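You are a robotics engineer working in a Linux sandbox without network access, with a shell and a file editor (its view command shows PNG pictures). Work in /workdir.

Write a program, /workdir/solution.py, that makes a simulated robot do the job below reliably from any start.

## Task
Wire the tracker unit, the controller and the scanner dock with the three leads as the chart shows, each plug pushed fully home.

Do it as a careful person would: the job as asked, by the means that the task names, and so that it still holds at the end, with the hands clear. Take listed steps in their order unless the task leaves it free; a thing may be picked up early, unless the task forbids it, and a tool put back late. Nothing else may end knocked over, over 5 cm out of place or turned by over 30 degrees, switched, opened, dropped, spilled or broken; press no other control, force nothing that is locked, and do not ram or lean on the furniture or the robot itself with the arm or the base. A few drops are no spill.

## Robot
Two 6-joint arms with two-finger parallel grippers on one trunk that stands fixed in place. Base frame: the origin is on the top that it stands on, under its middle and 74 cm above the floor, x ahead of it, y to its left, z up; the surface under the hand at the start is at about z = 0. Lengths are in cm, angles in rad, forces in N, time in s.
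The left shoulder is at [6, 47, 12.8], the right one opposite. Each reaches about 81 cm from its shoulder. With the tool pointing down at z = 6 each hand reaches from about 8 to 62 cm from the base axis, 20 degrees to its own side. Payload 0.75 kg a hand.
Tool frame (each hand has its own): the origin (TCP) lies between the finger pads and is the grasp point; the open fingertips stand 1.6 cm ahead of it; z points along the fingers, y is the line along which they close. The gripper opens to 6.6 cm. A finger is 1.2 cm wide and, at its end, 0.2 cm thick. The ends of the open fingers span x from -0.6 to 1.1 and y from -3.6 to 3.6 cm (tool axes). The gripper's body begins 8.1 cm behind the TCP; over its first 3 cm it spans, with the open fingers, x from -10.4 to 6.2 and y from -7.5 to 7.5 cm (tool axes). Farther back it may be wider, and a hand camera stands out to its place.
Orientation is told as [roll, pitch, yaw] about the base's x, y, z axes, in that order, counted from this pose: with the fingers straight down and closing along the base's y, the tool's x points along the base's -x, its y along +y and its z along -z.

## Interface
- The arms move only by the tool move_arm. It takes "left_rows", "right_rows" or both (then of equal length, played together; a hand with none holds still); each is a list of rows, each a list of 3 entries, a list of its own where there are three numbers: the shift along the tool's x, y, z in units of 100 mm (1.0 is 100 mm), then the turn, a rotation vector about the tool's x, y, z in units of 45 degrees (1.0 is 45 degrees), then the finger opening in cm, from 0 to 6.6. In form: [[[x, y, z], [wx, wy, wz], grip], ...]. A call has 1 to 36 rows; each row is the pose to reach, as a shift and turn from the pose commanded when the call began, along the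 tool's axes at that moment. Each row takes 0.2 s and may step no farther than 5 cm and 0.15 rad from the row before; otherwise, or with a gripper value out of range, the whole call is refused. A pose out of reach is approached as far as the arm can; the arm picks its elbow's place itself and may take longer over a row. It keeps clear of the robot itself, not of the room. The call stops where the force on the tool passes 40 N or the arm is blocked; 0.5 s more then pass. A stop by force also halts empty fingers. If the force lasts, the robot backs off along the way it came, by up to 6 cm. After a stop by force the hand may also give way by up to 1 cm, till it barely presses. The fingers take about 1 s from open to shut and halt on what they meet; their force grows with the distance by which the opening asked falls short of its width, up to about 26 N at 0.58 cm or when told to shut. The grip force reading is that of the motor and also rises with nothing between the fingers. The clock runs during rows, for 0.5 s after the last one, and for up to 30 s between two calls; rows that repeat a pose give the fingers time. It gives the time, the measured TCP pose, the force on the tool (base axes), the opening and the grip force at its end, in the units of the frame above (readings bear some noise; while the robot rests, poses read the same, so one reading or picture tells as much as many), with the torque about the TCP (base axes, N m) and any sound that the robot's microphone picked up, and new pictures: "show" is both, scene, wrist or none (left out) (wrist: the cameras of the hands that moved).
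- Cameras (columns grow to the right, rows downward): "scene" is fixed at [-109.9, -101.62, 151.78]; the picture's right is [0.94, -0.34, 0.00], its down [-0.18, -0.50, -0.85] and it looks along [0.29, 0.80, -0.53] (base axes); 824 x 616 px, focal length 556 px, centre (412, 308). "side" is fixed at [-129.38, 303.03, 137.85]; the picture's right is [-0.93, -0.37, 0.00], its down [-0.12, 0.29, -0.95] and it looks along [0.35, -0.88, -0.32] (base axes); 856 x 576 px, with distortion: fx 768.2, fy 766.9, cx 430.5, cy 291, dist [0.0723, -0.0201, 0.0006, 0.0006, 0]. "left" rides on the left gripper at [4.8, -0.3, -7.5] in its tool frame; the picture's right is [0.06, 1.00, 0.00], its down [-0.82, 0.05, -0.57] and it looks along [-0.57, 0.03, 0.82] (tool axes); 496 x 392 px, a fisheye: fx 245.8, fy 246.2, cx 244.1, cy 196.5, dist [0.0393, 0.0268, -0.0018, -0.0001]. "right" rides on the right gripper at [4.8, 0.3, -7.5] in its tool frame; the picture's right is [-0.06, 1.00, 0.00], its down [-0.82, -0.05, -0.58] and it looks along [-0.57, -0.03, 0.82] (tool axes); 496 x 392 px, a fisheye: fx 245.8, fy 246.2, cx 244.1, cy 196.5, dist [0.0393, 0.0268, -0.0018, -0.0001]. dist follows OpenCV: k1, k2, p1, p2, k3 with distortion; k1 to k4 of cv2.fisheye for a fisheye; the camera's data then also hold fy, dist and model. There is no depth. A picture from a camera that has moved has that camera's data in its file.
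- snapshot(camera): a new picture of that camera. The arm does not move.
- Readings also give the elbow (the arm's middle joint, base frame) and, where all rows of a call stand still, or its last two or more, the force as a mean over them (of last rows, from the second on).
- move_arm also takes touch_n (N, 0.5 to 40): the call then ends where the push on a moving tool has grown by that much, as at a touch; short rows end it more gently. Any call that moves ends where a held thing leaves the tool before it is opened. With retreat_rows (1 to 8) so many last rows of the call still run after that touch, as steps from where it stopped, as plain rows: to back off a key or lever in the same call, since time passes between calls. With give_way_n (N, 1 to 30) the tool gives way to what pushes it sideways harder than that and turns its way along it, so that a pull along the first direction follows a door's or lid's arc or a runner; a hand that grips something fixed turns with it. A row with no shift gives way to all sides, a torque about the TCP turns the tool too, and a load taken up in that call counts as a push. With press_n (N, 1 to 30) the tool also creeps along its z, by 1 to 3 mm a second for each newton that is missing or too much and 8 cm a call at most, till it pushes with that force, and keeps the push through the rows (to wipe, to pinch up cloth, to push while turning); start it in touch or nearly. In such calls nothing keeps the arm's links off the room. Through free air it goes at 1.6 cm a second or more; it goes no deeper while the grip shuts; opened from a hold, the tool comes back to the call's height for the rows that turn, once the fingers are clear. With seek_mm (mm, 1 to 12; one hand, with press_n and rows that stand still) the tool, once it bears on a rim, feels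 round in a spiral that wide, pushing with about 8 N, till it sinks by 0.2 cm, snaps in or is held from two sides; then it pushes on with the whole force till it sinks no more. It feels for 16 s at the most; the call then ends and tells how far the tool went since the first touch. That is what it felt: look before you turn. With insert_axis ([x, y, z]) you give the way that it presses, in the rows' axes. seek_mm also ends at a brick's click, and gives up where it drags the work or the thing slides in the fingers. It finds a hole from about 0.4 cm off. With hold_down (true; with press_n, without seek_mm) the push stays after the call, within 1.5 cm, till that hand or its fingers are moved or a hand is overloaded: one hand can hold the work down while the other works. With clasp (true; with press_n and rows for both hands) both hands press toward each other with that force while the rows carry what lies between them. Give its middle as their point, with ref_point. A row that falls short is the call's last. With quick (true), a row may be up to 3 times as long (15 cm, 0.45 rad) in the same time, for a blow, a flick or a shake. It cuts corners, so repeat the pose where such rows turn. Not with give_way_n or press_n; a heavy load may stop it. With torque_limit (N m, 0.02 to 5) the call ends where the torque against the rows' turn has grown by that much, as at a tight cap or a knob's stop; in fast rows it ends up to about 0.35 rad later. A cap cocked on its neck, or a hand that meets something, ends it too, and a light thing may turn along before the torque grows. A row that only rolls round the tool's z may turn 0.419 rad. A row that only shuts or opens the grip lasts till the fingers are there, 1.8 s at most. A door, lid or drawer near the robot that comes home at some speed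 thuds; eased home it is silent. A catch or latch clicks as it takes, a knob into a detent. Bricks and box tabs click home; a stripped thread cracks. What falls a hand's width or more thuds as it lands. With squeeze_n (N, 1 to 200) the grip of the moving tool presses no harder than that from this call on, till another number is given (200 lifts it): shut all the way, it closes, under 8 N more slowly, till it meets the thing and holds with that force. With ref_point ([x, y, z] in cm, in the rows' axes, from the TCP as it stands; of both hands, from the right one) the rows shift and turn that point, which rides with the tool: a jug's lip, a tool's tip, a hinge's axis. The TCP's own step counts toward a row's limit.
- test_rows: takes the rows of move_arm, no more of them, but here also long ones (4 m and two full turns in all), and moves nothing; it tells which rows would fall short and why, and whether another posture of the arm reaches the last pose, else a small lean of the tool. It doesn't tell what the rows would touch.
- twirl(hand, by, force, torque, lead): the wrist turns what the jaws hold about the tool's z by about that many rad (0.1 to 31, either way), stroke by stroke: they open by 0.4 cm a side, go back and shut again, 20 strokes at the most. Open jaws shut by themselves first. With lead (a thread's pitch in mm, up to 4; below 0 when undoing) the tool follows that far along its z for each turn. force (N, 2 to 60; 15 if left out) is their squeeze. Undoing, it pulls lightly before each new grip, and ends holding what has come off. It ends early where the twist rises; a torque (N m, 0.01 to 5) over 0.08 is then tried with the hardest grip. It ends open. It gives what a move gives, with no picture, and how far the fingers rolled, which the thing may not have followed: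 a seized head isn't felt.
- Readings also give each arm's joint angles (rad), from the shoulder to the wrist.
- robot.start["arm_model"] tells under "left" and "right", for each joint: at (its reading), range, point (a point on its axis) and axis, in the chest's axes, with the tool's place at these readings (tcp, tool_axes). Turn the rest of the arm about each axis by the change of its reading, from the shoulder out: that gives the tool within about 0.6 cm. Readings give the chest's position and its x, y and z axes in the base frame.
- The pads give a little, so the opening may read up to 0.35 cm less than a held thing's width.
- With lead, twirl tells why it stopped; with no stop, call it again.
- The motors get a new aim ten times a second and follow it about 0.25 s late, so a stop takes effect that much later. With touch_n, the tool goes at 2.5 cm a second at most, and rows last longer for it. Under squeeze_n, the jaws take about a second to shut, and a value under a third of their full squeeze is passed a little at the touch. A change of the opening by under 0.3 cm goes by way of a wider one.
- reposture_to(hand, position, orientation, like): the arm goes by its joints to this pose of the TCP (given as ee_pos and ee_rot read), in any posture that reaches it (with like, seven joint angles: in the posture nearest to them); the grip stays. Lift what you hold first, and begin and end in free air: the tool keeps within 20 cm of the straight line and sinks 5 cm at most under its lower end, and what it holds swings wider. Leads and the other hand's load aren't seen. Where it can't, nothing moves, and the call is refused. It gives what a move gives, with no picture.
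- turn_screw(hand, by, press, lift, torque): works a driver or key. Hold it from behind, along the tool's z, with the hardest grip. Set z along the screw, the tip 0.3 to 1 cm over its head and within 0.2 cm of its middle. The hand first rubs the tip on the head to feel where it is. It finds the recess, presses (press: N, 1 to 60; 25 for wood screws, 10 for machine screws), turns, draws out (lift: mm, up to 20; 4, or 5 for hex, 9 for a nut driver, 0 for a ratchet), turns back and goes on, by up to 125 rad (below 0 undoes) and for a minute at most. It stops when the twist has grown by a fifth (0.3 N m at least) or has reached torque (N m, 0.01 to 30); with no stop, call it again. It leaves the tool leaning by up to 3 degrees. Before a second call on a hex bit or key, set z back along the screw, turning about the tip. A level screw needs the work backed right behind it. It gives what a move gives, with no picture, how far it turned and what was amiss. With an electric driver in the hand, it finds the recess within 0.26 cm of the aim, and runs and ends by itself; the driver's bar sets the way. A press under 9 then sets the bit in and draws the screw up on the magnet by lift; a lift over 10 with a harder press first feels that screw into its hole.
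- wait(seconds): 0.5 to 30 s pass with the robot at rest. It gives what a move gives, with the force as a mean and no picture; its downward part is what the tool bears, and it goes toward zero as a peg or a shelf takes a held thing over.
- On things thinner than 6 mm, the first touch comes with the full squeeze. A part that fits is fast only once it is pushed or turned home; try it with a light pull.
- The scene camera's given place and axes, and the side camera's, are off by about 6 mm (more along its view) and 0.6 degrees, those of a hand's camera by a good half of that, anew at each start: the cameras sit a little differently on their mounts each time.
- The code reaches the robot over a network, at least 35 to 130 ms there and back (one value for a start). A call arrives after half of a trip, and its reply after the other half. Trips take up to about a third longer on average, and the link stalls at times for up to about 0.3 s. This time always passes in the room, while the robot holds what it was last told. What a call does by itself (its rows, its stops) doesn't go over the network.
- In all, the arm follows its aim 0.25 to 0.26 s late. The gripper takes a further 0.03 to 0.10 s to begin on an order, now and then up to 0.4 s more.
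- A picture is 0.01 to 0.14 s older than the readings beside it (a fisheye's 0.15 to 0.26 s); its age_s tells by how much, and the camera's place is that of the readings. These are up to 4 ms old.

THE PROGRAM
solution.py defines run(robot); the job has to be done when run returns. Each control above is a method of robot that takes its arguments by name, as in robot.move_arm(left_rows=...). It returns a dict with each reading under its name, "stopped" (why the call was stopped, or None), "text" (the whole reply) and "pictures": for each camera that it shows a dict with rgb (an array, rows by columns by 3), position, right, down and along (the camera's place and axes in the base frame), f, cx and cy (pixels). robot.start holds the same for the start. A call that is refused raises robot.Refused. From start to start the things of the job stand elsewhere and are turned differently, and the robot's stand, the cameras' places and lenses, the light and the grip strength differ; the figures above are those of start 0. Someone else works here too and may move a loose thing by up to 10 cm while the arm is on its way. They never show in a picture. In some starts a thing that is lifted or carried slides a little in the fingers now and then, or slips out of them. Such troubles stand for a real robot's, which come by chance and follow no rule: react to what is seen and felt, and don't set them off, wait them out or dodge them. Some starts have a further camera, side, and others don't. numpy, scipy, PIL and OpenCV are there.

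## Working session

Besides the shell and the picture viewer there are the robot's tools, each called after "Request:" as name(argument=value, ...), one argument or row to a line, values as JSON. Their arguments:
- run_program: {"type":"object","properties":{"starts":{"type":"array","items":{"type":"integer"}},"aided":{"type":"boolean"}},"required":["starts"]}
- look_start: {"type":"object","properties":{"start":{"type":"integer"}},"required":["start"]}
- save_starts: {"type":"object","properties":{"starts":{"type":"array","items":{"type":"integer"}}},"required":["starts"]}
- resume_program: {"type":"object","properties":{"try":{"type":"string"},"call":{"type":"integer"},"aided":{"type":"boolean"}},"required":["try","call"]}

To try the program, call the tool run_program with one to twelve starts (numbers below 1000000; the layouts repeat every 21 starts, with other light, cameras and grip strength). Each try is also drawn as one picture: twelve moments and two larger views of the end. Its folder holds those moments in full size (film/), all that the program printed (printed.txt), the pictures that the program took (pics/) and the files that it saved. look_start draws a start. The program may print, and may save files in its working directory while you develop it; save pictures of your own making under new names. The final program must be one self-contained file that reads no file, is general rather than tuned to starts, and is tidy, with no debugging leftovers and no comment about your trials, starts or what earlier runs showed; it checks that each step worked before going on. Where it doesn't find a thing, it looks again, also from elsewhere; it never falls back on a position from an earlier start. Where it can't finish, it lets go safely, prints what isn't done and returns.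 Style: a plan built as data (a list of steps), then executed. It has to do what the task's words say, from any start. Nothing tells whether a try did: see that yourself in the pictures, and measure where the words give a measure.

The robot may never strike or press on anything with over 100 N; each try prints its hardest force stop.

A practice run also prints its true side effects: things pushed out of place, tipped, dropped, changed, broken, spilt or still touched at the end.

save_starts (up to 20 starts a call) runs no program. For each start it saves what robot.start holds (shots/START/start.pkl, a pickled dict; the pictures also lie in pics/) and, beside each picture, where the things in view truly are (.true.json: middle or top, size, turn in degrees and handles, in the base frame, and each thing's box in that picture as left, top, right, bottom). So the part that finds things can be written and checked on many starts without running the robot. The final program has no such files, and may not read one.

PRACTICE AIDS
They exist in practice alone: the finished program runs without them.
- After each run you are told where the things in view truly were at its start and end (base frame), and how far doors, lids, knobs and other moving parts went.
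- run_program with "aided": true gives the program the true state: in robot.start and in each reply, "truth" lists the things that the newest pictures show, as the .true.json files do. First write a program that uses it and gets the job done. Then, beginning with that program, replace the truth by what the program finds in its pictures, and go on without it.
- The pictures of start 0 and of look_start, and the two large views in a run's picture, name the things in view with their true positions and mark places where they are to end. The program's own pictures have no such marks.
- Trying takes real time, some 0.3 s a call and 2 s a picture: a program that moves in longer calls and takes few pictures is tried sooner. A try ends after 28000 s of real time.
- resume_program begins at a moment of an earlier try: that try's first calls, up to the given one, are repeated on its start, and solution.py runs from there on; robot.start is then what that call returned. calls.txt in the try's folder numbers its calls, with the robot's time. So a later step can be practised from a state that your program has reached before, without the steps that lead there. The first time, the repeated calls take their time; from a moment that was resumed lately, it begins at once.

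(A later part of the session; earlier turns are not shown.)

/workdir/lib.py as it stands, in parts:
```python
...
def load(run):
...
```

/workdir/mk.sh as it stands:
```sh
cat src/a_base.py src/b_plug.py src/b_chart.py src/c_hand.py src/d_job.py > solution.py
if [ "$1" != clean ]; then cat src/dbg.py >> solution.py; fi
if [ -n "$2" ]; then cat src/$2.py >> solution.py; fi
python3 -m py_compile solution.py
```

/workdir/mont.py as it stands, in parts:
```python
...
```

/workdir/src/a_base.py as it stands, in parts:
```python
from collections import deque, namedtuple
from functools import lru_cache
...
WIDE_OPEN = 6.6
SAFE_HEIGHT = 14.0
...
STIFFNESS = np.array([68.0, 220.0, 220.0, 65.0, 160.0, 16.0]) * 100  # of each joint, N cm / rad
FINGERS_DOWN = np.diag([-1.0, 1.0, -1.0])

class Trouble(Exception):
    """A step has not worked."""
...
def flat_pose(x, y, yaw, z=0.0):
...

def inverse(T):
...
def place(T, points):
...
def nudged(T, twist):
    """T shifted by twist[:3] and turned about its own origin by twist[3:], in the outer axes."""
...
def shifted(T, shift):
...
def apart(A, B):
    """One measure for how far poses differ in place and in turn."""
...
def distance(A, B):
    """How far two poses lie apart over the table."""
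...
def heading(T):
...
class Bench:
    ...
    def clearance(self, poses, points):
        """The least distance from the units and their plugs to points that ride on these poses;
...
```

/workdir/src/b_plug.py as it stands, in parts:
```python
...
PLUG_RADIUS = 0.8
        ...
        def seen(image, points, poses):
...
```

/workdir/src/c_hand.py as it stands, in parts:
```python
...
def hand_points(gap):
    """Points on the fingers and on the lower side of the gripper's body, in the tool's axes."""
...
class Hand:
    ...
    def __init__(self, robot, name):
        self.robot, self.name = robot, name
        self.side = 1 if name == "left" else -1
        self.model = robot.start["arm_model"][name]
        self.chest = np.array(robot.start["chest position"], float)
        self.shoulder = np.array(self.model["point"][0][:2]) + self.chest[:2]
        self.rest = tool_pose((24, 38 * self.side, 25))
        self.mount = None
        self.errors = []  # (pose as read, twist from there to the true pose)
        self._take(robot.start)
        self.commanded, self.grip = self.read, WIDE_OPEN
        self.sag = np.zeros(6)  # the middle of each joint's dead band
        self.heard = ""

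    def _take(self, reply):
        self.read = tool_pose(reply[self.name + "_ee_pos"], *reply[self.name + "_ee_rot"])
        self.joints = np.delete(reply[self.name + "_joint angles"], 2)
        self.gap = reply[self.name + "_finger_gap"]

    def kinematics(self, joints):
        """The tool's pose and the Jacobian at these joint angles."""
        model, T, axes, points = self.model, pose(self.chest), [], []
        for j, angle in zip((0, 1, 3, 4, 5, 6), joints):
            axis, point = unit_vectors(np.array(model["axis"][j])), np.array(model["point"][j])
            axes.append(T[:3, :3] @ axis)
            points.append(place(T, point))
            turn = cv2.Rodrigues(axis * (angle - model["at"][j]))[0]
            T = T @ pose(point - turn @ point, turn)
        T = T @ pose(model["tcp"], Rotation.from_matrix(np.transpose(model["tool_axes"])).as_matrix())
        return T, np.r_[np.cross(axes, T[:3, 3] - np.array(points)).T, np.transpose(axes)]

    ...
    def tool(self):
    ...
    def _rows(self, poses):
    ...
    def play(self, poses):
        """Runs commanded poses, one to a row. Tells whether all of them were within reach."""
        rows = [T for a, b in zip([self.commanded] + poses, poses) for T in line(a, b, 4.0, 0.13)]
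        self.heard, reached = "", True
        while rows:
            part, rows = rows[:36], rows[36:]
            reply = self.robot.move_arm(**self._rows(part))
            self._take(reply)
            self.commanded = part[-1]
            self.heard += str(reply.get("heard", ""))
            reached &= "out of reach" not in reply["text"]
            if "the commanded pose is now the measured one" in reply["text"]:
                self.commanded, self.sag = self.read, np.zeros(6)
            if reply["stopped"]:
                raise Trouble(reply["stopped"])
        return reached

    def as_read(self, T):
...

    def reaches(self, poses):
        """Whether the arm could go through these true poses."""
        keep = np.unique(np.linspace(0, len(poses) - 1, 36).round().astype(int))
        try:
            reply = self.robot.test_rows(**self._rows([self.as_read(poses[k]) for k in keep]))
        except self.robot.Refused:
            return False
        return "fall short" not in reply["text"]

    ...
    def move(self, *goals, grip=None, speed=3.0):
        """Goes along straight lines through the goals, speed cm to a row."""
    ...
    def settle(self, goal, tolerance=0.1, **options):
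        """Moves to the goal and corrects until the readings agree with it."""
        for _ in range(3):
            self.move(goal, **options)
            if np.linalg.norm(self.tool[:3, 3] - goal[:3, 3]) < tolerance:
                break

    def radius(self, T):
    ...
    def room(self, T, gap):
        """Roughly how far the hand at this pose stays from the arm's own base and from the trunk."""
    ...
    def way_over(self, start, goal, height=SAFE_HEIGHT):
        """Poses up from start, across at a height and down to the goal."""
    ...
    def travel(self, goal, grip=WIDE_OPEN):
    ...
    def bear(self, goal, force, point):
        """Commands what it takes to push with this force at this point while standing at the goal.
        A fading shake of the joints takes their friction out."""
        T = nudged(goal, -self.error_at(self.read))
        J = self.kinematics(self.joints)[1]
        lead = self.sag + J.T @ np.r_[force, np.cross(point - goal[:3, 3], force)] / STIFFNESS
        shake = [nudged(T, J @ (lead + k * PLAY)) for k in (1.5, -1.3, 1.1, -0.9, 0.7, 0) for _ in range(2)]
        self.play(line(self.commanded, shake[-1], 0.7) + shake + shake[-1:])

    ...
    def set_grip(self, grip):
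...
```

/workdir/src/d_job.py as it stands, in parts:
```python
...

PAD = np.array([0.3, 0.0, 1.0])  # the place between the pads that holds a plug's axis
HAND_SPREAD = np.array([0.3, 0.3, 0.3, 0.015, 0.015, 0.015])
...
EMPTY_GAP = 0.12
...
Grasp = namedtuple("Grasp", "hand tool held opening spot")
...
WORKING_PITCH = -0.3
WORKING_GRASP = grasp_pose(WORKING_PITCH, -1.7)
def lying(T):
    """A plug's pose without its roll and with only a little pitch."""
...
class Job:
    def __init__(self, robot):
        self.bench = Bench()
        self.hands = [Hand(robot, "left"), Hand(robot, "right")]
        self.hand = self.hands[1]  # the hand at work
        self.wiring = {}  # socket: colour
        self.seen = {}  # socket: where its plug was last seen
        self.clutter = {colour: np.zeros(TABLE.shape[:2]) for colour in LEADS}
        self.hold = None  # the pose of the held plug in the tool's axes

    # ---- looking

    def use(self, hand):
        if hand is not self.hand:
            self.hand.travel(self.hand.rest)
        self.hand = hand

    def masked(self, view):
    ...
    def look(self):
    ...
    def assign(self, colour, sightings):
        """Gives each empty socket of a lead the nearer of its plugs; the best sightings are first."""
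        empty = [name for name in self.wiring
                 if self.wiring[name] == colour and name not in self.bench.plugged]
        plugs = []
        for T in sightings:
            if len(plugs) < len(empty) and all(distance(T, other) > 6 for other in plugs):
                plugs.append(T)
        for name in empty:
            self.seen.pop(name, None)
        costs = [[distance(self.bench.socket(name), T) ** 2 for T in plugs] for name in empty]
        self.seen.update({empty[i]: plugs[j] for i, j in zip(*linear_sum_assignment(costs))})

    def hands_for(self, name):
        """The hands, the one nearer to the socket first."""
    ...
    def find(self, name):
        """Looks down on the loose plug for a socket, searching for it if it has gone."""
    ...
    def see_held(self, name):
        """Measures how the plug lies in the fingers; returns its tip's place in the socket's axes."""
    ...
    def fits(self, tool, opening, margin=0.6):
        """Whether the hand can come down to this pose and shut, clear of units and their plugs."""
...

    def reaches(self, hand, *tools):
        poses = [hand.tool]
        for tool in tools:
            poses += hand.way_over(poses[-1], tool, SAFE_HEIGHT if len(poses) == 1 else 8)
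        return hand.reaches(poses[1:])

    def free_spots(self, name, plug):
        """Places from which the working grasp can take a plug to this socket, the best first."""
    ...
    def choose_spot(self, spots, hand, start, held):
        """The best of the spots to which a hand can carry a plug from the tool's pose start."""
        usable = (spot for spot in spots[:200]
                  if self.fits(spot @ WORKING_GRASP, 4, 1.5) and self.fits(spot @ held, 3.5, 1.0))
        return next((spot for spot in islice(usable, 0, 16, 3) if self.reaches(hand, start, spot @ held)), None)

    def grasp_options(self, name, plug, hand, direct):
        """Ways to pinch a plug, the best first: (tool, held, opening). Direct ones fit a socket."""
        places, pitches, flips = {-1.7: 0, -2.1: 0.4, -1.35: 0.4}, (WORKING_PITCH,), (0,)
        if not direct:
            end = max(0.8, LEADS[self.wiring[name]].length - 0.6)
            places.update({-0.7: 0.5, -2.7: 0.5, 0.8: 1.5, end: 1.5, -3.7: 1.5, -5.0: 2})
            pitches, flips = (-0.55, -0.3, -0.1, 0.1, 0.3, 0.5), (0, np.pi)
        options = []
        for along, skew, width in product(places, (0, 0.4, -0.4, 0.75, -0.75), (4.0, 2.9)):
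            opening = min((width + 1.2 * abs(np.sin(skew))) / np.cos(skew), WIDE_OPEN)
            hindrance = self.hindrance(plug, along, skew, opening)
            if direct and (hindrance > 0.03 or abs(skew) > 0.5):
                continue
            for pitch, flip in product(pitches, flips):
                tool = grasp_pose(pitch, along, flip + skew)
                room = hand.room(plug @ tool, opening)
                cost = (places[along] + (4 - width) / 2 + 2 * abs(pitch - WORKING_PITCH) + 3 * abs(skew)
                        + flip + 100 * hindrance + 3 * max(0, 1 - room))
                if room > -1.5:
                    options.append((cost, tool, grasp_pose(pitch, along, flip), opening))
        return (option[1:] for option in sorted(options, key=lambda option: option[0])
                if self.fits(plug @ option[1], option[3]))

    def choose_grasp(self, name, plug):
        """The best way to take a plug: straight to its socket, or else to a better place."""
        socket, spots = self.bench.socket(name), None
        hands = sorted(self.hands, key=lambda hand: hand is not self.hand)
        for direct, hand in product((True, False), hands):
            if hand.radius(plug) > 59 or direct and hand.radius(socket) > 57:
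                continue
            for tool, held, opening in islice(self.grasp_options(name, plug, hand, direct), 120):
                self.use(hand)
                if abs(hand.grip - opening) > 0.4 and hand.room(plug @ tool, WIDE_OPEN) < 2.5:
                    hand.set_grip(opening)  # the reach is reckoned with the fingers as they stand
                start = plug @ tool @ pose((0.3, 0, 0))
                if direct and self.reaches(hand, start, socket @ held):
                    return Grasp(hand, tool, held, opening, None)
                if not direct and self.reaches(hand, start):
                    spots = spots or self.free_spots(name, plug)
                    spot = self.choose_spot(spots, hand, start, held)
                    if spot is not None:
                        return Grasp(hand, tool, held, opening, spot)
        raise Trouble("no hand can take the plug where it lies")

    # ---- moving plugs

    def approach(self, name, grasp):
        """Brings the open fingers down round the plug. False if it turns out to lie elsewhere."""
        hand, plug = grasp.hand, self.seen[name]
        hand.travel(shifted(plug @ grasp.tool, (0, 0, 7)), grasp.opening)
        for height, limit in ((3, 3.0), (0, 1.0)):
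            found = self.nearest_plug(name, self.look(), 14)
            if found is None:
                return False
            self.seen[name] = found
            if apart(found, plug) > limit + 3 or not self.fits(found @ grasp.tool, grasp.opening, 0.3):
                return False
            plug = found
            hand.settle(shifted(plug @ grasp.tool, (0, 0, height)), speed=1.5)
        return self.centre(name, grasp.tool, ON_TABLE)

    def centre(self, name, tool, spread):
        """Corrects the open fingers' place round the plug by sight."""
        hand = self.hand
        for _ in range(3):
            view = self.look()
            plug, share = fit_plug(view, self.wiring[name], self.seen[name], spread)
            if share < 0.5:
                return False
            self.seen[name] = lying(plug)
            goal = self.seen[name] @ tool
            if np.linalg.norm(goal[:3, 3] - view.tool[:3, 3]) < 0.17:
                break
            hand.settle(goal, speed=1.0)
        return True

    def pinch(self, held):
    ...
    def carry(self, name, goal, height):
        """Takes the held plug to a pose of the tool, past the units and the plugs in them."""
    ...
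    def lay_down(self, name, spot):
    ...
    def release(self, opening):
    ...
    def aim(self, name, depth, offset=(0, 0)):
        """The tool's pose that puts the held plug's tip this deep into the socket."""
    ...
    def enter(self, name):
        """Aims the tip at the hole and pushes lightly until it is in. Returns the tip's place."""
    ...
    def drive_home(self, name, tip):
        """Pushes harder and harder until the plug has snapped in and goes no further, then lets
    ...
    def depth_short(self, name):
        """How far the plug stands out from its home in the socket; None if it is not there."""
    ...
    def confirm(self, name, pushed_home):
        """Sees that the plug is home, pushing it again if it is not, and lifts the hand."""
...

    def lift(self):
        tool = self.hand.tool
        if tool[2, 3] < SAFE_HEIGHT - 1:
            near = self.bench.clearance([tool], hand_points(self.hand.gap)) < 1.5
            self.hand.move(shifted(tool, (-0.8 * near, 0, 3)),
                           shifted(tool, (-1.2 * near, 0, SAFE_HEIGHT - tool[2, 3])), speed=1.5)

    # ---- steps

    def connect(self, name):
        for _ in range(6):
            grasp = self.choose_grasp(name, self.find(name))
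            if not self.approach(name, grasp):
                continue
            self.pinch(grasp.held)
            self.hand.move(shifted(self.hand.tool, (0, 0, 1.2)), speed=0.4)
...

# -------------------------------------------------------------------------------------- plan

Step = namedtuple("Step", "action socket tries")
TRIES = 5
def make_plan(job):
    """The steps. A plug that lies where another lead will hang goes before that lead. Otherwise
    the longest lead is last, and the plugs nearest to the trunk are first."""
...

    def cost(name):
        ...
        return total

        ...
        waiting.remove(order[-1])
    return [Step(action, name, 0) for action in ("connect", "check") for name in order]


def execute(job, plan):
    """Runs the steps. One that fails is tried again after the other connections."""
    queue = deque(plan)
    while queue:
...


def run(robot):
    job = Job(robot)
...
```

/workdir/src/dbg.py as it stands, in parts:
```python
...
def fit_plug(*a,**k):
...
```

```bash
cd /workdir; sed -n '/  30 =====/,/ 117 =====/p' runs/019_start3/trace.txt | cut -c1-180;  sed -n '/  62 =====/,/ 199 =====/p' runs/019_start4/trace.txt | cut -c1-180 | head -50; grep -h "centre" runs/019_start*/trace.txt | sed 's/.*off//' | awk '{print}' | tr -d '[]' | awk '{printf "%s %s | ", $3, $NF} END{print ""}'
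```

```text
  30 ===== connect SENSOR () {} t=61
  33   plug [ 7.84  8.28  0.28 -0.    2.27 19.84] loc 166 tool [10.32  8.59 13.61 -1.42 10.31 -1.64]
  58  grasp left [ -0.   -17.19 -22.92] along -1.4 open 3.7 None
  60   plug [ 8.    8.2   0.32 -0.    0.97 19.92] loc 109 tool [  6.3    7.5    7.95   1.13 -15.63  -3.34]
  64   plug [ 8.04  8.12  0.17  0.   -0.51 20.25] loc 116 tool [  6.98   7.48   4.04  -0.35 -16.55  -2.44]
  79   centre True [ 8.11  8.04 -0.25 -0.   -1.83 20.47] q 0.99 off [-0.13  0.08 -0.06  0.36  0.02  0.  ] F [2.57 2.38 3.06]
  80   pinch 1.43
  82   held q 1.00 loc 103 pad [-1.34 -0.    0.02] rot [-0.99  0.71] tip [-19.16  12.99  -4.45] [-2.32 -2.39] F [ 1.31 -0.14 -3.51] 1.43
  85   held q 1.00 loc 110 pad [-1.34 -0.    0.02] rot [-1.9   0.72] tip [-2.98 -0.24  1.09] [ 2.68 -0.94] F [-0.17 -0.07  1.4 ] 1.43
  87   held q 1.00 loc 89 pad [-1.34 -0.01  0.02] rot [-1.41  0.84] tip [-1.48 -0.12 -0.12] [0.56 0.  ] F [-0.02  0.23 -0.25] 1.43
  89   held q 1.00 loc 84 pad [-1.32 -0.    0.01] rot [-1.02  0.61] tip [-0.73  0.23 -0.45] [ 0.61 -0.12] F [-0.8   2.63 -0.86] 1.43
  91   held q 1.00 loc 90 pad [-1.33 -0.    0.03] rot [-1.12  0.63] tip [-0.72  0.13  0.05] [0.03 0.18] F [-1.19  4.   -1.82] 1.43
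  93   held q 1.00 loc 105 pad [-1.32 -0.    0.01] rot [-0.99  0.62] tip [-0.59 -0.11  0.28] [ 0.09 -0.13] F [-0.62  1.17 -0.46] 1.43
  95   held q 1.00 loc 101 pad [-1.32 -0.    0.01] rot [-1.05  0.59] tip [-0.52 -0.14  0.18] [-0.23 -0.18] F [ 0.45 -0.84  0.02] 1.43
  95  push [0.3 1.5] [[0.   0.08]]
  97   held q 0.99 loc 101 pad [-1.31  0.    0.01] rot [0.55 0.29] tip [0.12 0.01 0.02] [ 1.78 -0.37] F [-3.36  5.67 -3.99] 1.43
  97  push [0.3 4.5] [[0.   0.08]]
  99   held q 1.00 loc 102 pad [-1.31  0.    0.  ] rot [0.47 0.3 ] tip [0.34 0.02 0.02] [ 1.8  -0.12] F [-4.61 -0.53 -0.21] 1.41
  99  push [0.64 4.  ] [[0.02 0.02]]
 101   held q 1.00 loc 102 pad [-1.29  0.   -0.01] rot [0.65 0.34] tip [0.37 0.01 0.03] [0.73 0.07] F [-4.85 -0.35 -0.44] 1.41
 101  push [0.67 7.  ] [[0.02 0.02]]
 103   held q 0.98 loc 103 pad [-1.29  0.   -0.02] rot [0.53 0.27] tip [0.45 0.   0.04] [0.65 0.12] F [-9.67  5.8  -0.92] 1.41
 103  push [ 0.75 10.  ] [[0.02 0.02]]
 104    SOUND snap
 105   held q 1.00 loc 106 pad [-1.27  0.   -0.02] rot [0.98 0.4 ] tip [0.79 0.01 0.03] [1.11 0.45] F [-10.58   2.2   -2.57] 1.41
 105  push [ 0.95 16.  ] [[0.02 0.02]]
 107   held q 1.00 loc 105 pad [-1.27 -0.   -0.02] rot [1.07 0.46] tip [0.9  0.02 0.01] [1.58 0.51] F [-22.49  12.98   0.91] 1.43
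 107  push [ 0.95 19.  ] [[0.02 0.02]]
 108    STOPPED stopped in row 4 (left hand): the arm was blocked; the commanded pose is now the measured one
 108 ===== let_go SENSOR <run_path>.Trouble: stopped in row 4 (left hand): the arm was blocked; the commanded pose is now the measured one
 109    SOUND pop
 116   laid [ 21.16  -4.69  13.49   0.33 -18.04   0.17] [ 0.17  0.11 -1.86]
 117 ===== connect POWER () {} t=178
  62 ===== connect POWER () {} t=108
  64   plug [ 12.41 -14.15   0.58   0.     3.16  15.01] loc 96 tool [ 13.58 -14.49  15.54   0.71  10.2   -1.31]
  65  grasp right [  0.   -17.19   0.  ] along -1.7 open 4.0 None
  67   plug [ 12.51 -14.16   0.65   0.     2.64  15.22] loc 48 tool [ 10.81 -14.9    9.86   1.39 -14.27  16.49]
  71   plug [ 12.6  -14.12   0.65   0.     0.08  15.21] loc 46 tool [ 11.08 -15.01   4.67  -1.01 -14.67  15.77]
  86   centre True [ 12.7  -14.13   0.47   0.    -0.9   15.17] q 1.00 off [ 0.02  0.27 -0.08  0.9   0.51  0.22] F [ 0.69  0.09 -2.54]
  87   pinch 1.46
  89   held q 0.95 loc 0 pad [-1.74 -0.    0.08] rot [ 0.5  -0.55] tip [-14.45   8.26  -3.42] [-0.85 14.21] F [-0.12 -0.01 -3.18] 1.46
  92   held q 0.94 loc 75 pad [-1.73 -0.01  0.06] rot [ 0.33 -0.35] tip [-2.19 -0.15  0.25] [ 0.75 -0.31] F [-0.04  0.63  1.4 ] 1.46
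  94   held q 0.94 loc 57 pad [-1.72 -0.01  0.06] rot [ 0.6  -0.28] tip [-1.31 -0.46  0.16] [ 0.45 -0.4 ] F [-0.21 -0.29 -0.86] 1.46
  96   held q 0.93 loc 54 pad [-1.71 -0.01  0.05] rot [ 0.74 -0.28] tip [-0.7  -0.51 -0.03] [ 0.81 -0.24] F [ 0.02  0.19 -0.79] 1.46
  98   held q 0.95 loc 56 pad [-1.71 -0.01  0.05] rot [ 0.8  -0.19] tip [-0.81 -0.43  0.17] [ 0.62 -0.21] F [-0.36 -1.3   0.18] 1.45
 100   held q 0.94 loc 56 pad [-1.71 -0.01  0.05] rot [ 0.82 -0.17] tip [-0.84 -0.36  0.05] [ 0.4  -0.25] F [-0.34  0.39  0.11] 1.45
 102   held q 0.93 loc 50 pad [-1.71 -0.01  0.05] rot [ 0.79 -0.2 ] tip [-0.74 -0.66 -0.06] [ 0.14 -0.46] F [ 0.42  0.92 -1.29] 1.45
 102  push [0.3 1.5] [[0.   0.08]]
 104   held q 0.92 loc 49 pad [-1.7  -0.    0.04] rot [ 0.87 -0.2 ] tip [-0.11 -0.58 -0.14] [ 0.92 -0.18] F [-4.37 -0.1  -0.66] 1.45
 104  push [-0.7  0. ] [[0.   0.08]]
 106   held q 0.94 loc 51 pad [-1.7  -0.01  0.05] rot [ 0.79 -0.13] tip [-0.84 -0.51 -0.14] [ 0.48 -0.06] F [ 0.28  1.14 -1.18] 1.45
 108   held q 0.93 loc 57 pad [-1.7  -0.01  0.04] rot [ 0.75 -0.07] tip [-0.63 -0.45  0.21] [ 0.44 -0.26] F [-0.22 -1.05  0.4 ] 1.45
 110   held q 0.96 loc 51 pad [-1.7  -0.01  0.04] rot [0.86 0.04] tip [-0.8  -0.61  0.02] [ 0.3  -0.39] F [ 0.   -0.17 -0.57] 1.45
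 112   held q 0.91 loc 54 pad [-1.71 -0.01  0.05] rot [0.75 0.  ] tip [-0.72 -0.5  -0.02] [ 0.42 -0.1 ] F [-0.26  0.16 -1.01] 1.45
 114   held q 0.93 loc 48 pad [-1.71 -0.01  0.05] rot [0.78 0.05] tip [-0.89 -0.7   0.04] [ 0.3  -0.46] F [-1.55 -1.75 -0.76] 1.45
 114  push [0.3 1.5] [[0.   0.08]]
 116   held q 0.92 loc 47 pad [-1.7  -0.01  0.04] rot [0.8 0. ] tip [-0.11 -0.64 -0.13] [ 1.04 -0.52] F [-2.77  0.25 -2.01] 1.45
 116  push [-0.7  0. ] [[0.   0.08]]
 118   held q 0.95 loc 52 pad [-1.7  -0.01  0.05] rot [0.83 0.07] tip [-0.74 -0.56  0.04] [ 0.36 -0.36] F [-0.12 -0.48 -0.43] 1.45
 120   held q 0.96 loc 55 pad [-1.71 -0.01  0.05] rot [0.83 0.04] tip [-0.8  -0.52  0.22] [ 0.54 -0.42] F [-0.74 -0.49 -0.63] 1.45
 122   held q 0.96 loc 54 pad [-1.71 -0.01  0.05] rot [0.69 0.06] tip [-0.77 -0.52  0.35] [ 0.18 -0.48] F [-0.82 -1.98 -0.14] 1.46
 124   held q 0.94 loc 52 pad [-1.71 -0.01  0.05] rot [0.77 0.1 ] tip [-0.75 -0.59  0.02] [ 0.59 -0.32] F [-0.07  1.15 -0.48] 1.46
 126   held q 0.95 loc 51 pad [-1.7  -0.01  0.04] rot [0.81 0.07] tip [-0.74 -0.54  0.21] [ 0.33 -0.6 ] F [-0.28  0.56 -0.06] 1.46
 126  push [0.3 1.5] [[0.   0.23]]
 128   held q 0.95 loc 46 pad [-1.71 -0.    0.05] rot [0.7  0.01] tip [-0.03 -0.82 -0.13] [ 0.98 -0.62] F [-2.83 -0.01 -1.34] 1.46
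 128  push [-0.7  0. ] [[0.   0.23]]
 130   held q 0.97 loc 56 pad [-1.7  -0.01  0.04] rot [0.83 0.03] tip [-0.87 -0.58  0.23] [ 0.13 -0.04] F [-0.78 -0.19 -0.53] 1.46
 132   held q 0.95 loc 47 pad [-1.7  -0.01  0.05] rot [0.84 0.01] tip [-0.69 -0.74 -0.02] [ 0.23 -0.6 ] F [-0.78 -2.12 -0.2 ] 1.46
 134   held q 0.96 loc 52 pad [-1.7  -0.01  0.04] rot [0.84 0.07] tip [-0.78 -0.52 -0.06] [ 0.25 -0.37] F [-0.42 -0.77  0.19] 1.46
 136   held q 0.95 loc 44 pad [-1.71 -0.01  0.05] rot [0.74 0.02] tip [-0.71 -0.79 -0.14] [ 0.46 -0.7 ] F [-0.42 -1.41 -0.18] 1.46
 138   held q 0.97 loc 54 pad [-1.71 -0.01  0.05] rot [0.73 0.08] tip [-0.94 -0.48 -0.17] [ 0.54 -0.25] F [ 0.    0.25 -0.05] 1.46
 138  push [0.3 1.5] [[ 0.   -0.07]]
 140   held q 0.97 loc 48 pad [-1.71 -0.01  0.05] rot [0.85 0.01] tip [-0.08 -0.68 -0.38] [ 1.1  -0.44] F [-4.29 -0.8  -1.13] 1.46
 140  push [-0.7  0. ] [[ 0.   -0.07]]
 142   held q 0.96 loc 49 pad [-1.7  -0.01  0.05] rot [ 0.77 -0.  ] tip [-0.76 -0.52 -0.2 ] [ 0.43 -0.46] F [ 0.64 -0.22 -0.74] 1.46
 144   held q 0.96 loc 53 pad [-1.71 -0.01  0.06] rot [0.8  0.07] tip [-0.73 -0.42 -0.03] [ 0.48 -0.27] F [-0.63  0.06 -0.79] 1.46
 146   held q 0.96 loc 52 pad [-1.7  -0.01  0.05] rot [0.82 0.03] tip [-0.81 -0.4  -0.02] [ 0.38 -0.48] F [-0.55  0.17 -1.37] 1.46
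 148   held q 0.97 loc 48 pad [-1.71 -0.01  0.05] rot [ 0.76 -0.01] tip [-0.65 -0.57  0.11] [ 0.22 -0.79] F [-0.48 -0.81 -1.21] 1.46
 150   held q 0.96 loc 49 pad [-1.71 -0.01  0.05] rot [0.73 0.02] tip [-0.84 -0.43  0.  ] [ 0.14 -0.77] F [-1.11 -0.83 -0.79] 1.46
 150  push [0.3 1.5] [[0.15 0.08]]
 152   held q 0.97 loc 49 pad [-1.71 -0.    0.05] rot [ 0.77 -0.06] tip [-0.1  -0.54 -0.17] [ 1.08 -0.36] F [-4.27 -2.47 -1.13] 1.46
 152  push [-0.7  0. ] [[0.15 0.08]]
 154   held q 0.96 loc 53 pad [-1.71 -0.01  0.06] rot [0.73 0.02] tip [-0.79 -0.37  0.07] [ 0.35 -0.66] F [ 0.07 -0.4  -0.28] 1.46
0.1 2.66 | -0.02 1.69 | -0.04 1.31 | 0.04 -1.69 | -0.04 1.37 | 0.29 1.55 | 0.08 -1.74 | 0.04 1.89 | -0. 1.85 | 0. 1.71 | -0.01 2.56 | -0.07 1.83 | -0.08 1.82 | 0.08 -0.44 | -0.09 -2.25 | -0.08 17.62 | 0.06 2.18 | 0.11 1.22 | 0.02 -1.64 | -0.12 1.22 | 0.11 1.94 | 0.06 -1.24 | -0.02 1.64 | 0.14 2.83 | 0.04 0.57 | 0.07 1.63 | -0.05 -1.29 | -0.13 -2.42 | 0.12 -0.81 | -0.05 -1.08 | -0. -1.46 | 0.04 2.62 | -0.06 20.97 | -0.08 -2.64 | -0.75 -1.08 | -1.75 0.21 | -0.03 4.87 | -0.11 2.5 | -0.11 1.93 | 0.19 0.65 | 0.03 -3. | -0.06 3.06 | -0.09 1.79 | -0.07 16.59 | -0.01 17.39 | 0.03 3.82 | -0.05 1.77 | 0.08 -0.91 | -0.11 27.06 | -0.08 -2.54 | 0.05 4.05 | 0.06 1.74 | -0.03 1.7 | 0.02 2.03 | -3.54 2.06 | -4.31 2.19 | 0.08 1.53 | 0.1 -1.14 | 0.02 -0.25 | -0.05 -1.19 | 0.07 5.89 | 0.02 -0.82 | 0.06 1.79 | 0.08 3.66 | -0.03 0.24 | -0.03 0.71 | -0.06 -0.73 | -0.08 2.08 | -0.02 2.03 | -0.04 -0.68 | 0.13 5.28 | 0.1 -2.45 | -0.06 -1.84 | 0.02 -0.73 | 0.03 10.21 | -0.01 -0.15 | -0.03 -1.35 | -0. 1.56 | -0.03 -1.78 | 
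```

```bash
cd /workdir; cp -r src old/src_019; python3 - <<'E'
import re
s=open('src/c_hand.py').read()
s=s.replace("""        self.gap = reply[self.name + "_finger_gap"]
""","""        self.gap = reply[self.name + "_finger_gap"]
        self.rests_on_something = reply[self.name + "_ft_force"][2] > TOUCH
""")
s=s.replace("""        self.heard, reached = "", True
        while rows:
            part, rows = rows[:36], rows[36:]
            reply = self.robot.move_arm(**self._rows(part))
            self._take(reply)
            self.commanded = part[-1]
            self.heard += str(reply.get("heard", ""))
            reached &= "out of reach" not in reply["text"]
            if "the commanded pose is now the measured one" in reply["text"]:
                self.commanded, self.sag = self.read, np.zeros(6)
            if reply["stopped"]:
                raise Trouble(reply["stopped"])
        return reached
""","""        self.heard = ""
        while rows:
            part, rows = rows[:36], rows[36:]
            reply = self.robot.move_arm(**self._rows(part))
            self._take(reply)
            self.commanded = part[-1]
            self.heard += str(reply.get("heard", ""))
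            fell_short = "out of reach" in reply["text"]
            if "the commanded pose is now the measured one" in reply["text"]:
                self.commanded, self.sag = self.read, np.zeros(6)
            elif fell_short or reply["stopped"]:
                self.commanded = nudged(self.read, self.kinematics(self.joints)[1] @ self.sag)
            if reply["stopped"]:
                raise Trouble(reply["stopped"])
            if fell_short:
                return False
        return True
""")
s=s.replace("""    def reaches(self, poses):
        \"\"\"Whether the arm could go through these true poses.\"\"\"
        keep = np.unique(np.linspace(0, len(poses) - 1, 36).round().astype(int))
        try:
            reply = self.robot.test_rows(**self._rows([self.as_read(poses[k]) for k in keep]))
""","""    def reaches(self, poses, margin=0.0):
        \"\"\"Whether the arm could go through these true poses, and by a margin round the last.\"\"\"
        keep = np.unique(np.linspace(0, len(poses) - 1, 32).round().astype(int))
        poses = [poses[k] for k in keep]
        poses += [shifted(poses[-1], margin * np.array([x, y, 0])) for x, y in ((1, 0), (0, 1), (-1, 0), (0, -1))]
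        try:
            reply = self.robot.test_rows(**self._rows([self.as_read(T) for T in poses]))
""")
s=s.replace("""            self.move(goal, **options)
            if np.linalg.norm(self.tool[:3, 3] - goal[:3, 3]) < tolerance:
                break
""","""            self.move(goal, **options)
            if self.rests_on_something or np.linalg.norm(self.tool[:3, 3] - goal[:3, 3]) < tolerance:
                break
""")
s=s.replace("""        lead = self.sag + J.T @ np.r_[force, np.cross(point - goal[:3, 3], force)] / STIFFNESS
""","""        strain = J.T @ np.r_[force, np.cross(point - goal[:3, 3], force)] / STIFFNESS
        lead = self.sag + strain / max(1, np.abs(strain).max() / GREATEST_STRAIN)
""")
open('src/c_hand.py','w').write(s)
s=open('src/a_base.py').read()
s=s.replace("""FINGERS_DOWN =""","""GREATEST_STRAIN = 0.125  # a joint that lags much more than this counts as blocked
TOUCH = 7.5  # N; an upward force above this is more than the joints' friction
FINGERS_DOWN =""")
s=s.replace("from collections import deque, namedtuple","from collections import Counter, deque, namedtuple")
open('src/a_base.py','w').write(s)
E
cat > /tmp/t.py <<'E'
import sys,glob; sys.path.insert(0,'/workdir')
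from lib import *
import collections
C=collections.Counter()
for r in sorted(glob.glob('/workdir/runs/*/log.pkl')):
    try: L=pickle.load(open(r,'rb'))[0]
    except Exception as e: continue
    for l in L:
        if len(l)>2 and isinstance(l[2],dict) and l[0]=='move_arm':
            d=l[2]
            if d['stopped']: C['S '+re.sub(r'\d+','N',d['stopped'])]+=1 if (re:=__import__('re')) else 0
            for k in d:
                if 'out of reach' in k:
                    import re
                    n=len(list(l[1].values())[0]); m=re.findall(r'row (\d+)',str(d[k]))
                    C['R last=%s mean=%s %s'%(int(m[-1])==n, any('mean' in x for x in d), re.sub(r'[\d.]+','N',str(d[k]))[:150])]+=1
for k,v in C.most_common(): print(v,k)
E
sed -i '1a import re' /tmp/t.py; python3 /tmp/t.py
```

```text
180 R last=False mean=False row N (row N: the arm is stretched; short by N cm and N rad)
11 R last=False mean=False row N (row N: the arm would meet the robot's body; short by N cm and N rad)
5 S stopped in row N (left hand): the force on the tool passed its limit at N N (the readings are from after the stop); the commanded pose is now the measured one
1 S stopped in row N (right hand): the force on the tool passed its limit at N N (the readings are from after the stop); the commanded pose is now the measured one
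1 S stopped in row N (left hand): the arm was blocked; the commanded pose is now the measured one
1 R last=False mean=False row N (row N: joint N at its end (N is at the shoulder); short by N cm and N rad)
```

```bash
cd /workdir; python3 - <<'E'
s=open('src/d_job.py').read()
def rep(a,b):
    global s
    assert s.count(a)==1,(s.count(a),a)
    s=s.replace(a,b)
rep("PAD = np.array([0.3, 0.0, 1.0])","PAD = np.array([0.3, 0.0, 1.13])")
rep("""        self.hold = None  # the pose of the held plug in the tool's axes
""","""        self.hold = None  # the pose of the held plug in the tool's axes
        self.tried = []  # the tool's pose in each grasp so far
""")
rep("""        costs = [[distance(self.bench.socket(name), T) ** 2 for T in plugs] for name in empty]
""","""        costs = np.reshape([distance(self.bench.socket(name), T) ** 2 for name in empty for T in plugs],
                           (len(empty), len(plugs)))
""")
rep("""    def reaches(self, hand, *tools):
        poses = [hand.tool]
        for tool in tools:
            poses += hand.way_over(poses[-1], tool, SAFE_HEIGHT if len(poses) == 1 else 8)
        return hand.reaches(poses[1:])
""","""    def reaches(self, hand, *tools, margin=0.0):
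        poses = [hand.tool]
        for tool in tools:
            poses += hand.way_over(poses[-1], tool, SAFE_HEIGHT if len(poses) == 1 else 8)
        return hand.reaches(poses[1:], margin)
""")
rep("""        return next((spot for spot in islice(usable, 0, 16, 3) if self.reaches(hand, start, spot @ held)), None)
""","""        return next((spot for spot in islice(usable, 0, 16, 3)
                     if self.reaches(hand, start, spot @ held, margin=1.0)), None)
""")
rep("""                room = hand.room(plug @ tool, opening)
                cost = (places[along] + (4 - width) / 2 + 2 * abs(pitch - WORKING_PITCH) + 3 * abs(skew)
                        + flip + 100 * hindrance + 3 * max(0, 1 - room))
                if room > -1.5:
""","""                room = hand.room(plug @ tool, opening)
                repeats = sum(np.exp(-apart(plug @ tool, earlier) / 5) for earlier in self.tried)
                cost = (places[along] + (4 - width) / 2 + 2 * abs(pitch - WORKING_PITCH) + 3 * abs(skew)
                        + flip + 100 * hindrance + 3 * max(0, 1.5 - room) + 2 * repeats)
                if room > -1.5 and not (direct and repeats > 1.5):
""")
a=s.index("    def choose_grasp"); b=s.index("    # ---- moving plugs")
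s=s[:a]+'''    def choose_grasp(self, name, plug):
        """The best way to take a plug: straight to its socket, or else to a better place. Ways
        with some reach to spare come first."""
        socket, spots = self.bench.socket(name), None
        hands = sorted(self.hands, key=lambda hand: hand is not self.hand)
        for margin, direct, hand in product((0.8, 0.2), (True, False), hands):
            if hand.radius(plug) > 59 or direct and hand.radius(socket) > 57:
                continue
            for tool, held, opening in islice(self.grasp_options(name, plug, hand, direct), 100):
                self.use(hand)
                if abs(hand.grip - opening) > 0.4 and hand.room(plug @ tool, WIDE_OPEN) < 3.5:
                    hand.set_grip(opening)  # the reach is reckoned with the fingers as they stand
                if not self.reaches(hand, plug @ tool, margin=margin):
                    continue
                if direct and self.reaches(hand, plug @ tool, socket @ held):
                    return Grasp(hand, tool, held, opening, None)
                if not direct:
                    spots = spots or self.free_spots(name, plug)
                    spot = self.choose_spot(spots, hand, plug @ tool, held)
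                    if spot is not None:
                        return Grasp(hand, tool, held, opening, spot)
        raise Trouble("no hand can take the plug where it lies")

'''+s[b:]
rep("""        hand, plug = grasp.hand, self.seen[name]
        hand.travel""","""        hand, plug = grasp.hand, self.seen[name]
        self.tried.append(plug @ grasp.tool)
        hand.travel""")
rep("""            if apart(found, plug) > limit + 3 or not self.fits(found @ grasp.tool, grasp.opening, 0.3):
                return False
            plug = found
            hand.settle(shifted(plug @ grasp.tool, (0, 0, height)), speed=1.5)
""","""            goal = found @ grasp.tool
            if (apart(found, plug) > limit or not self.fits(goal, grasp.opening, 0.3)
                    or not hand.reaches([goal])):
                return False
            plug = found
            hand.settle(shifted(goal, (0, 0, height)), speed=1.5)
""")
rep("for height, limit in ((3, 3.0), (0, 1.0)):","for height, limit in ((3, 6.0), (0.1, 4.0)):")
rep("""        hand = self.hand
        for _ in range(3):
            view = self.look()
            plug, share = fit_plug(view, self.wiring[name], self.seen[name], spread)
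            if share < 0.5:
                return False
            self.seen[name] = lying(plug)
            goal = self.seen[name] @ tool
            if np.linalg.norm(goal[:3, 3] - view.tool[:3, 3]) < 0.17:
                break
            hand.settle(goal, speed=1.0)
        return True
""","""        hand, rise = self.hand, 0.0
        for rounds_left in range(4, -1, -1):
            view = self.look()
            plug, share = fit_plug(view, self.wiring[name], self.seen[name], spread)
            if share < 0.5:
                return False
            self.seen[name] = lying(plug)
            miss = (self.seen[name] @ tool - view.tool)[:3, 3]
            if hand.rests_on_something:
                rise = max(rise, -miss[2]) + 0.12
            elif np.linalg.norm(miss + (0, 0, rise)) < (0.17 if rounds_left > 1 else 0.4):
                return rise < 0.5
            if rounds_left:
                hand.settle(shifted(self.seen[name] @ tool, (0, 0, rise)), speed=1.0)
        return False
""")
rep('''        """Corrects the open fingers' place round the plug by sight."""''','''        """Corrects the open fingers' place round the plug by sight, and keeps them off the table.
        Tells whether they stand right."""''')
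a=s.index("    # ---- steps"); b=s.index("# -------------------------------------------------------------------------------------- plan")
s=s[:a]+'''    def look_at_socket(self, name):
        self.use(self.hands_for(name)[0])
        self.hand.travel(shifted(self.bench.socket(name) @ WORKING_GRASP, (-2, 0, 6)), 4.0)
        self.bench.plugged.pop(name, None)

    # ---- steps

    def connect(self, name):
        if name in self.seen and apart(self.seen[name], self.bench.socket(name)) < 3.5:
            self.look_at_socket(name)
            if self.depth_short(name) is not None:
                self.confirm(name, False)
                return
        for _ in range(8):
            grasp = self.choose_grasp(name, self.find(name))
            if not self.approach(name, grasp):
                continue
            self.pinch(grasp.held)
            self.hand.move(shifted(self.hand.tool, (0, 0, 1.2)), speed=0.4)
            if grasp.spot is not None:
                self.lay_down(name, grasp.spot)
                continue
            self.see_held(name)
            self.carry(name, self.aim(name, -1.8), 8)
            self.confirm(name, self.drive_home(name, self.enter(name)))
            return
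        raise Trouble("the plug could not be taken")

    def check(self, name):
        if name in self.bench.plugged:
            self.look_at_socket(name)
            self.confirm(name, True)

    def let_go(self, name):
        """Lays down what the hand holds and lifts the hand clear."""
        hand = self.hand
        try:
            if self.hold is not None:
                self.seen[name] = hand.tool @ self.hold
            if self.hold is not None and hand.gap > EMPTY_GAP:
                near = self.bench.clearance([hand.tool], hand_points(2)) < 6
                hand.move(shifted(hand.tool, (-3 * near, 0, 0)), speed=0.7)
                plug = hand.tool @ self.hold
                spot = self.choose_spot(self.free_spots(name, plug), hand, hand.tool, inverse(self.hold))
                self.lay_down(name, flat_pose(*plug[:2, 3], heading(plug), PLUG_RADIUS) if spot is None else spot)
        except Trouble as trouble:
            print("while laying the plug down:", trouble)
        try:
            self.release(max(hand.grip, 3.5))
            self.lift()
        except Trouble as trouble:
            print("while lifting the hand:", trouble)

    def withdraw(self):
        for hand in self.hands:
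            hand.travel(hand.rest)


'''+s[b:]
rep('''Step = namedtuple("Step", "action socket tries")''','''Step = namedtuple("Step", "action socket")''')
rep('''[Step(action, name, 0) for action in ("connect", "check") for name in order]''','''[Step(action, name) for action in ("connect", "check") for name in order]''')
a=s.index("    queue = deque(plan)"); b=s.index("def run(robot)")
s=s[:a]+'''    queue, failures = deque(plan), Counter()
    while queue:
        action, name = queue.popleft()
        try:
            getattr(job, action)(name)
        except Trouble as trouble:
            print(f"{action} {name}: {trouble}")
            job.let_go(name)
            failures[name] += 1
            if failures[name] < TRIES:
                connections = [step for step in queue if step.action == "connect"]
                checks = [step for step in plan if step.action == "check"]
                queue = deque(connections + [Step("connect", name)] + checks)


'''+s[b:]
open('src/d_job.py','w').write(s)
E
sh mk.sh
```

```text
(no output)
```

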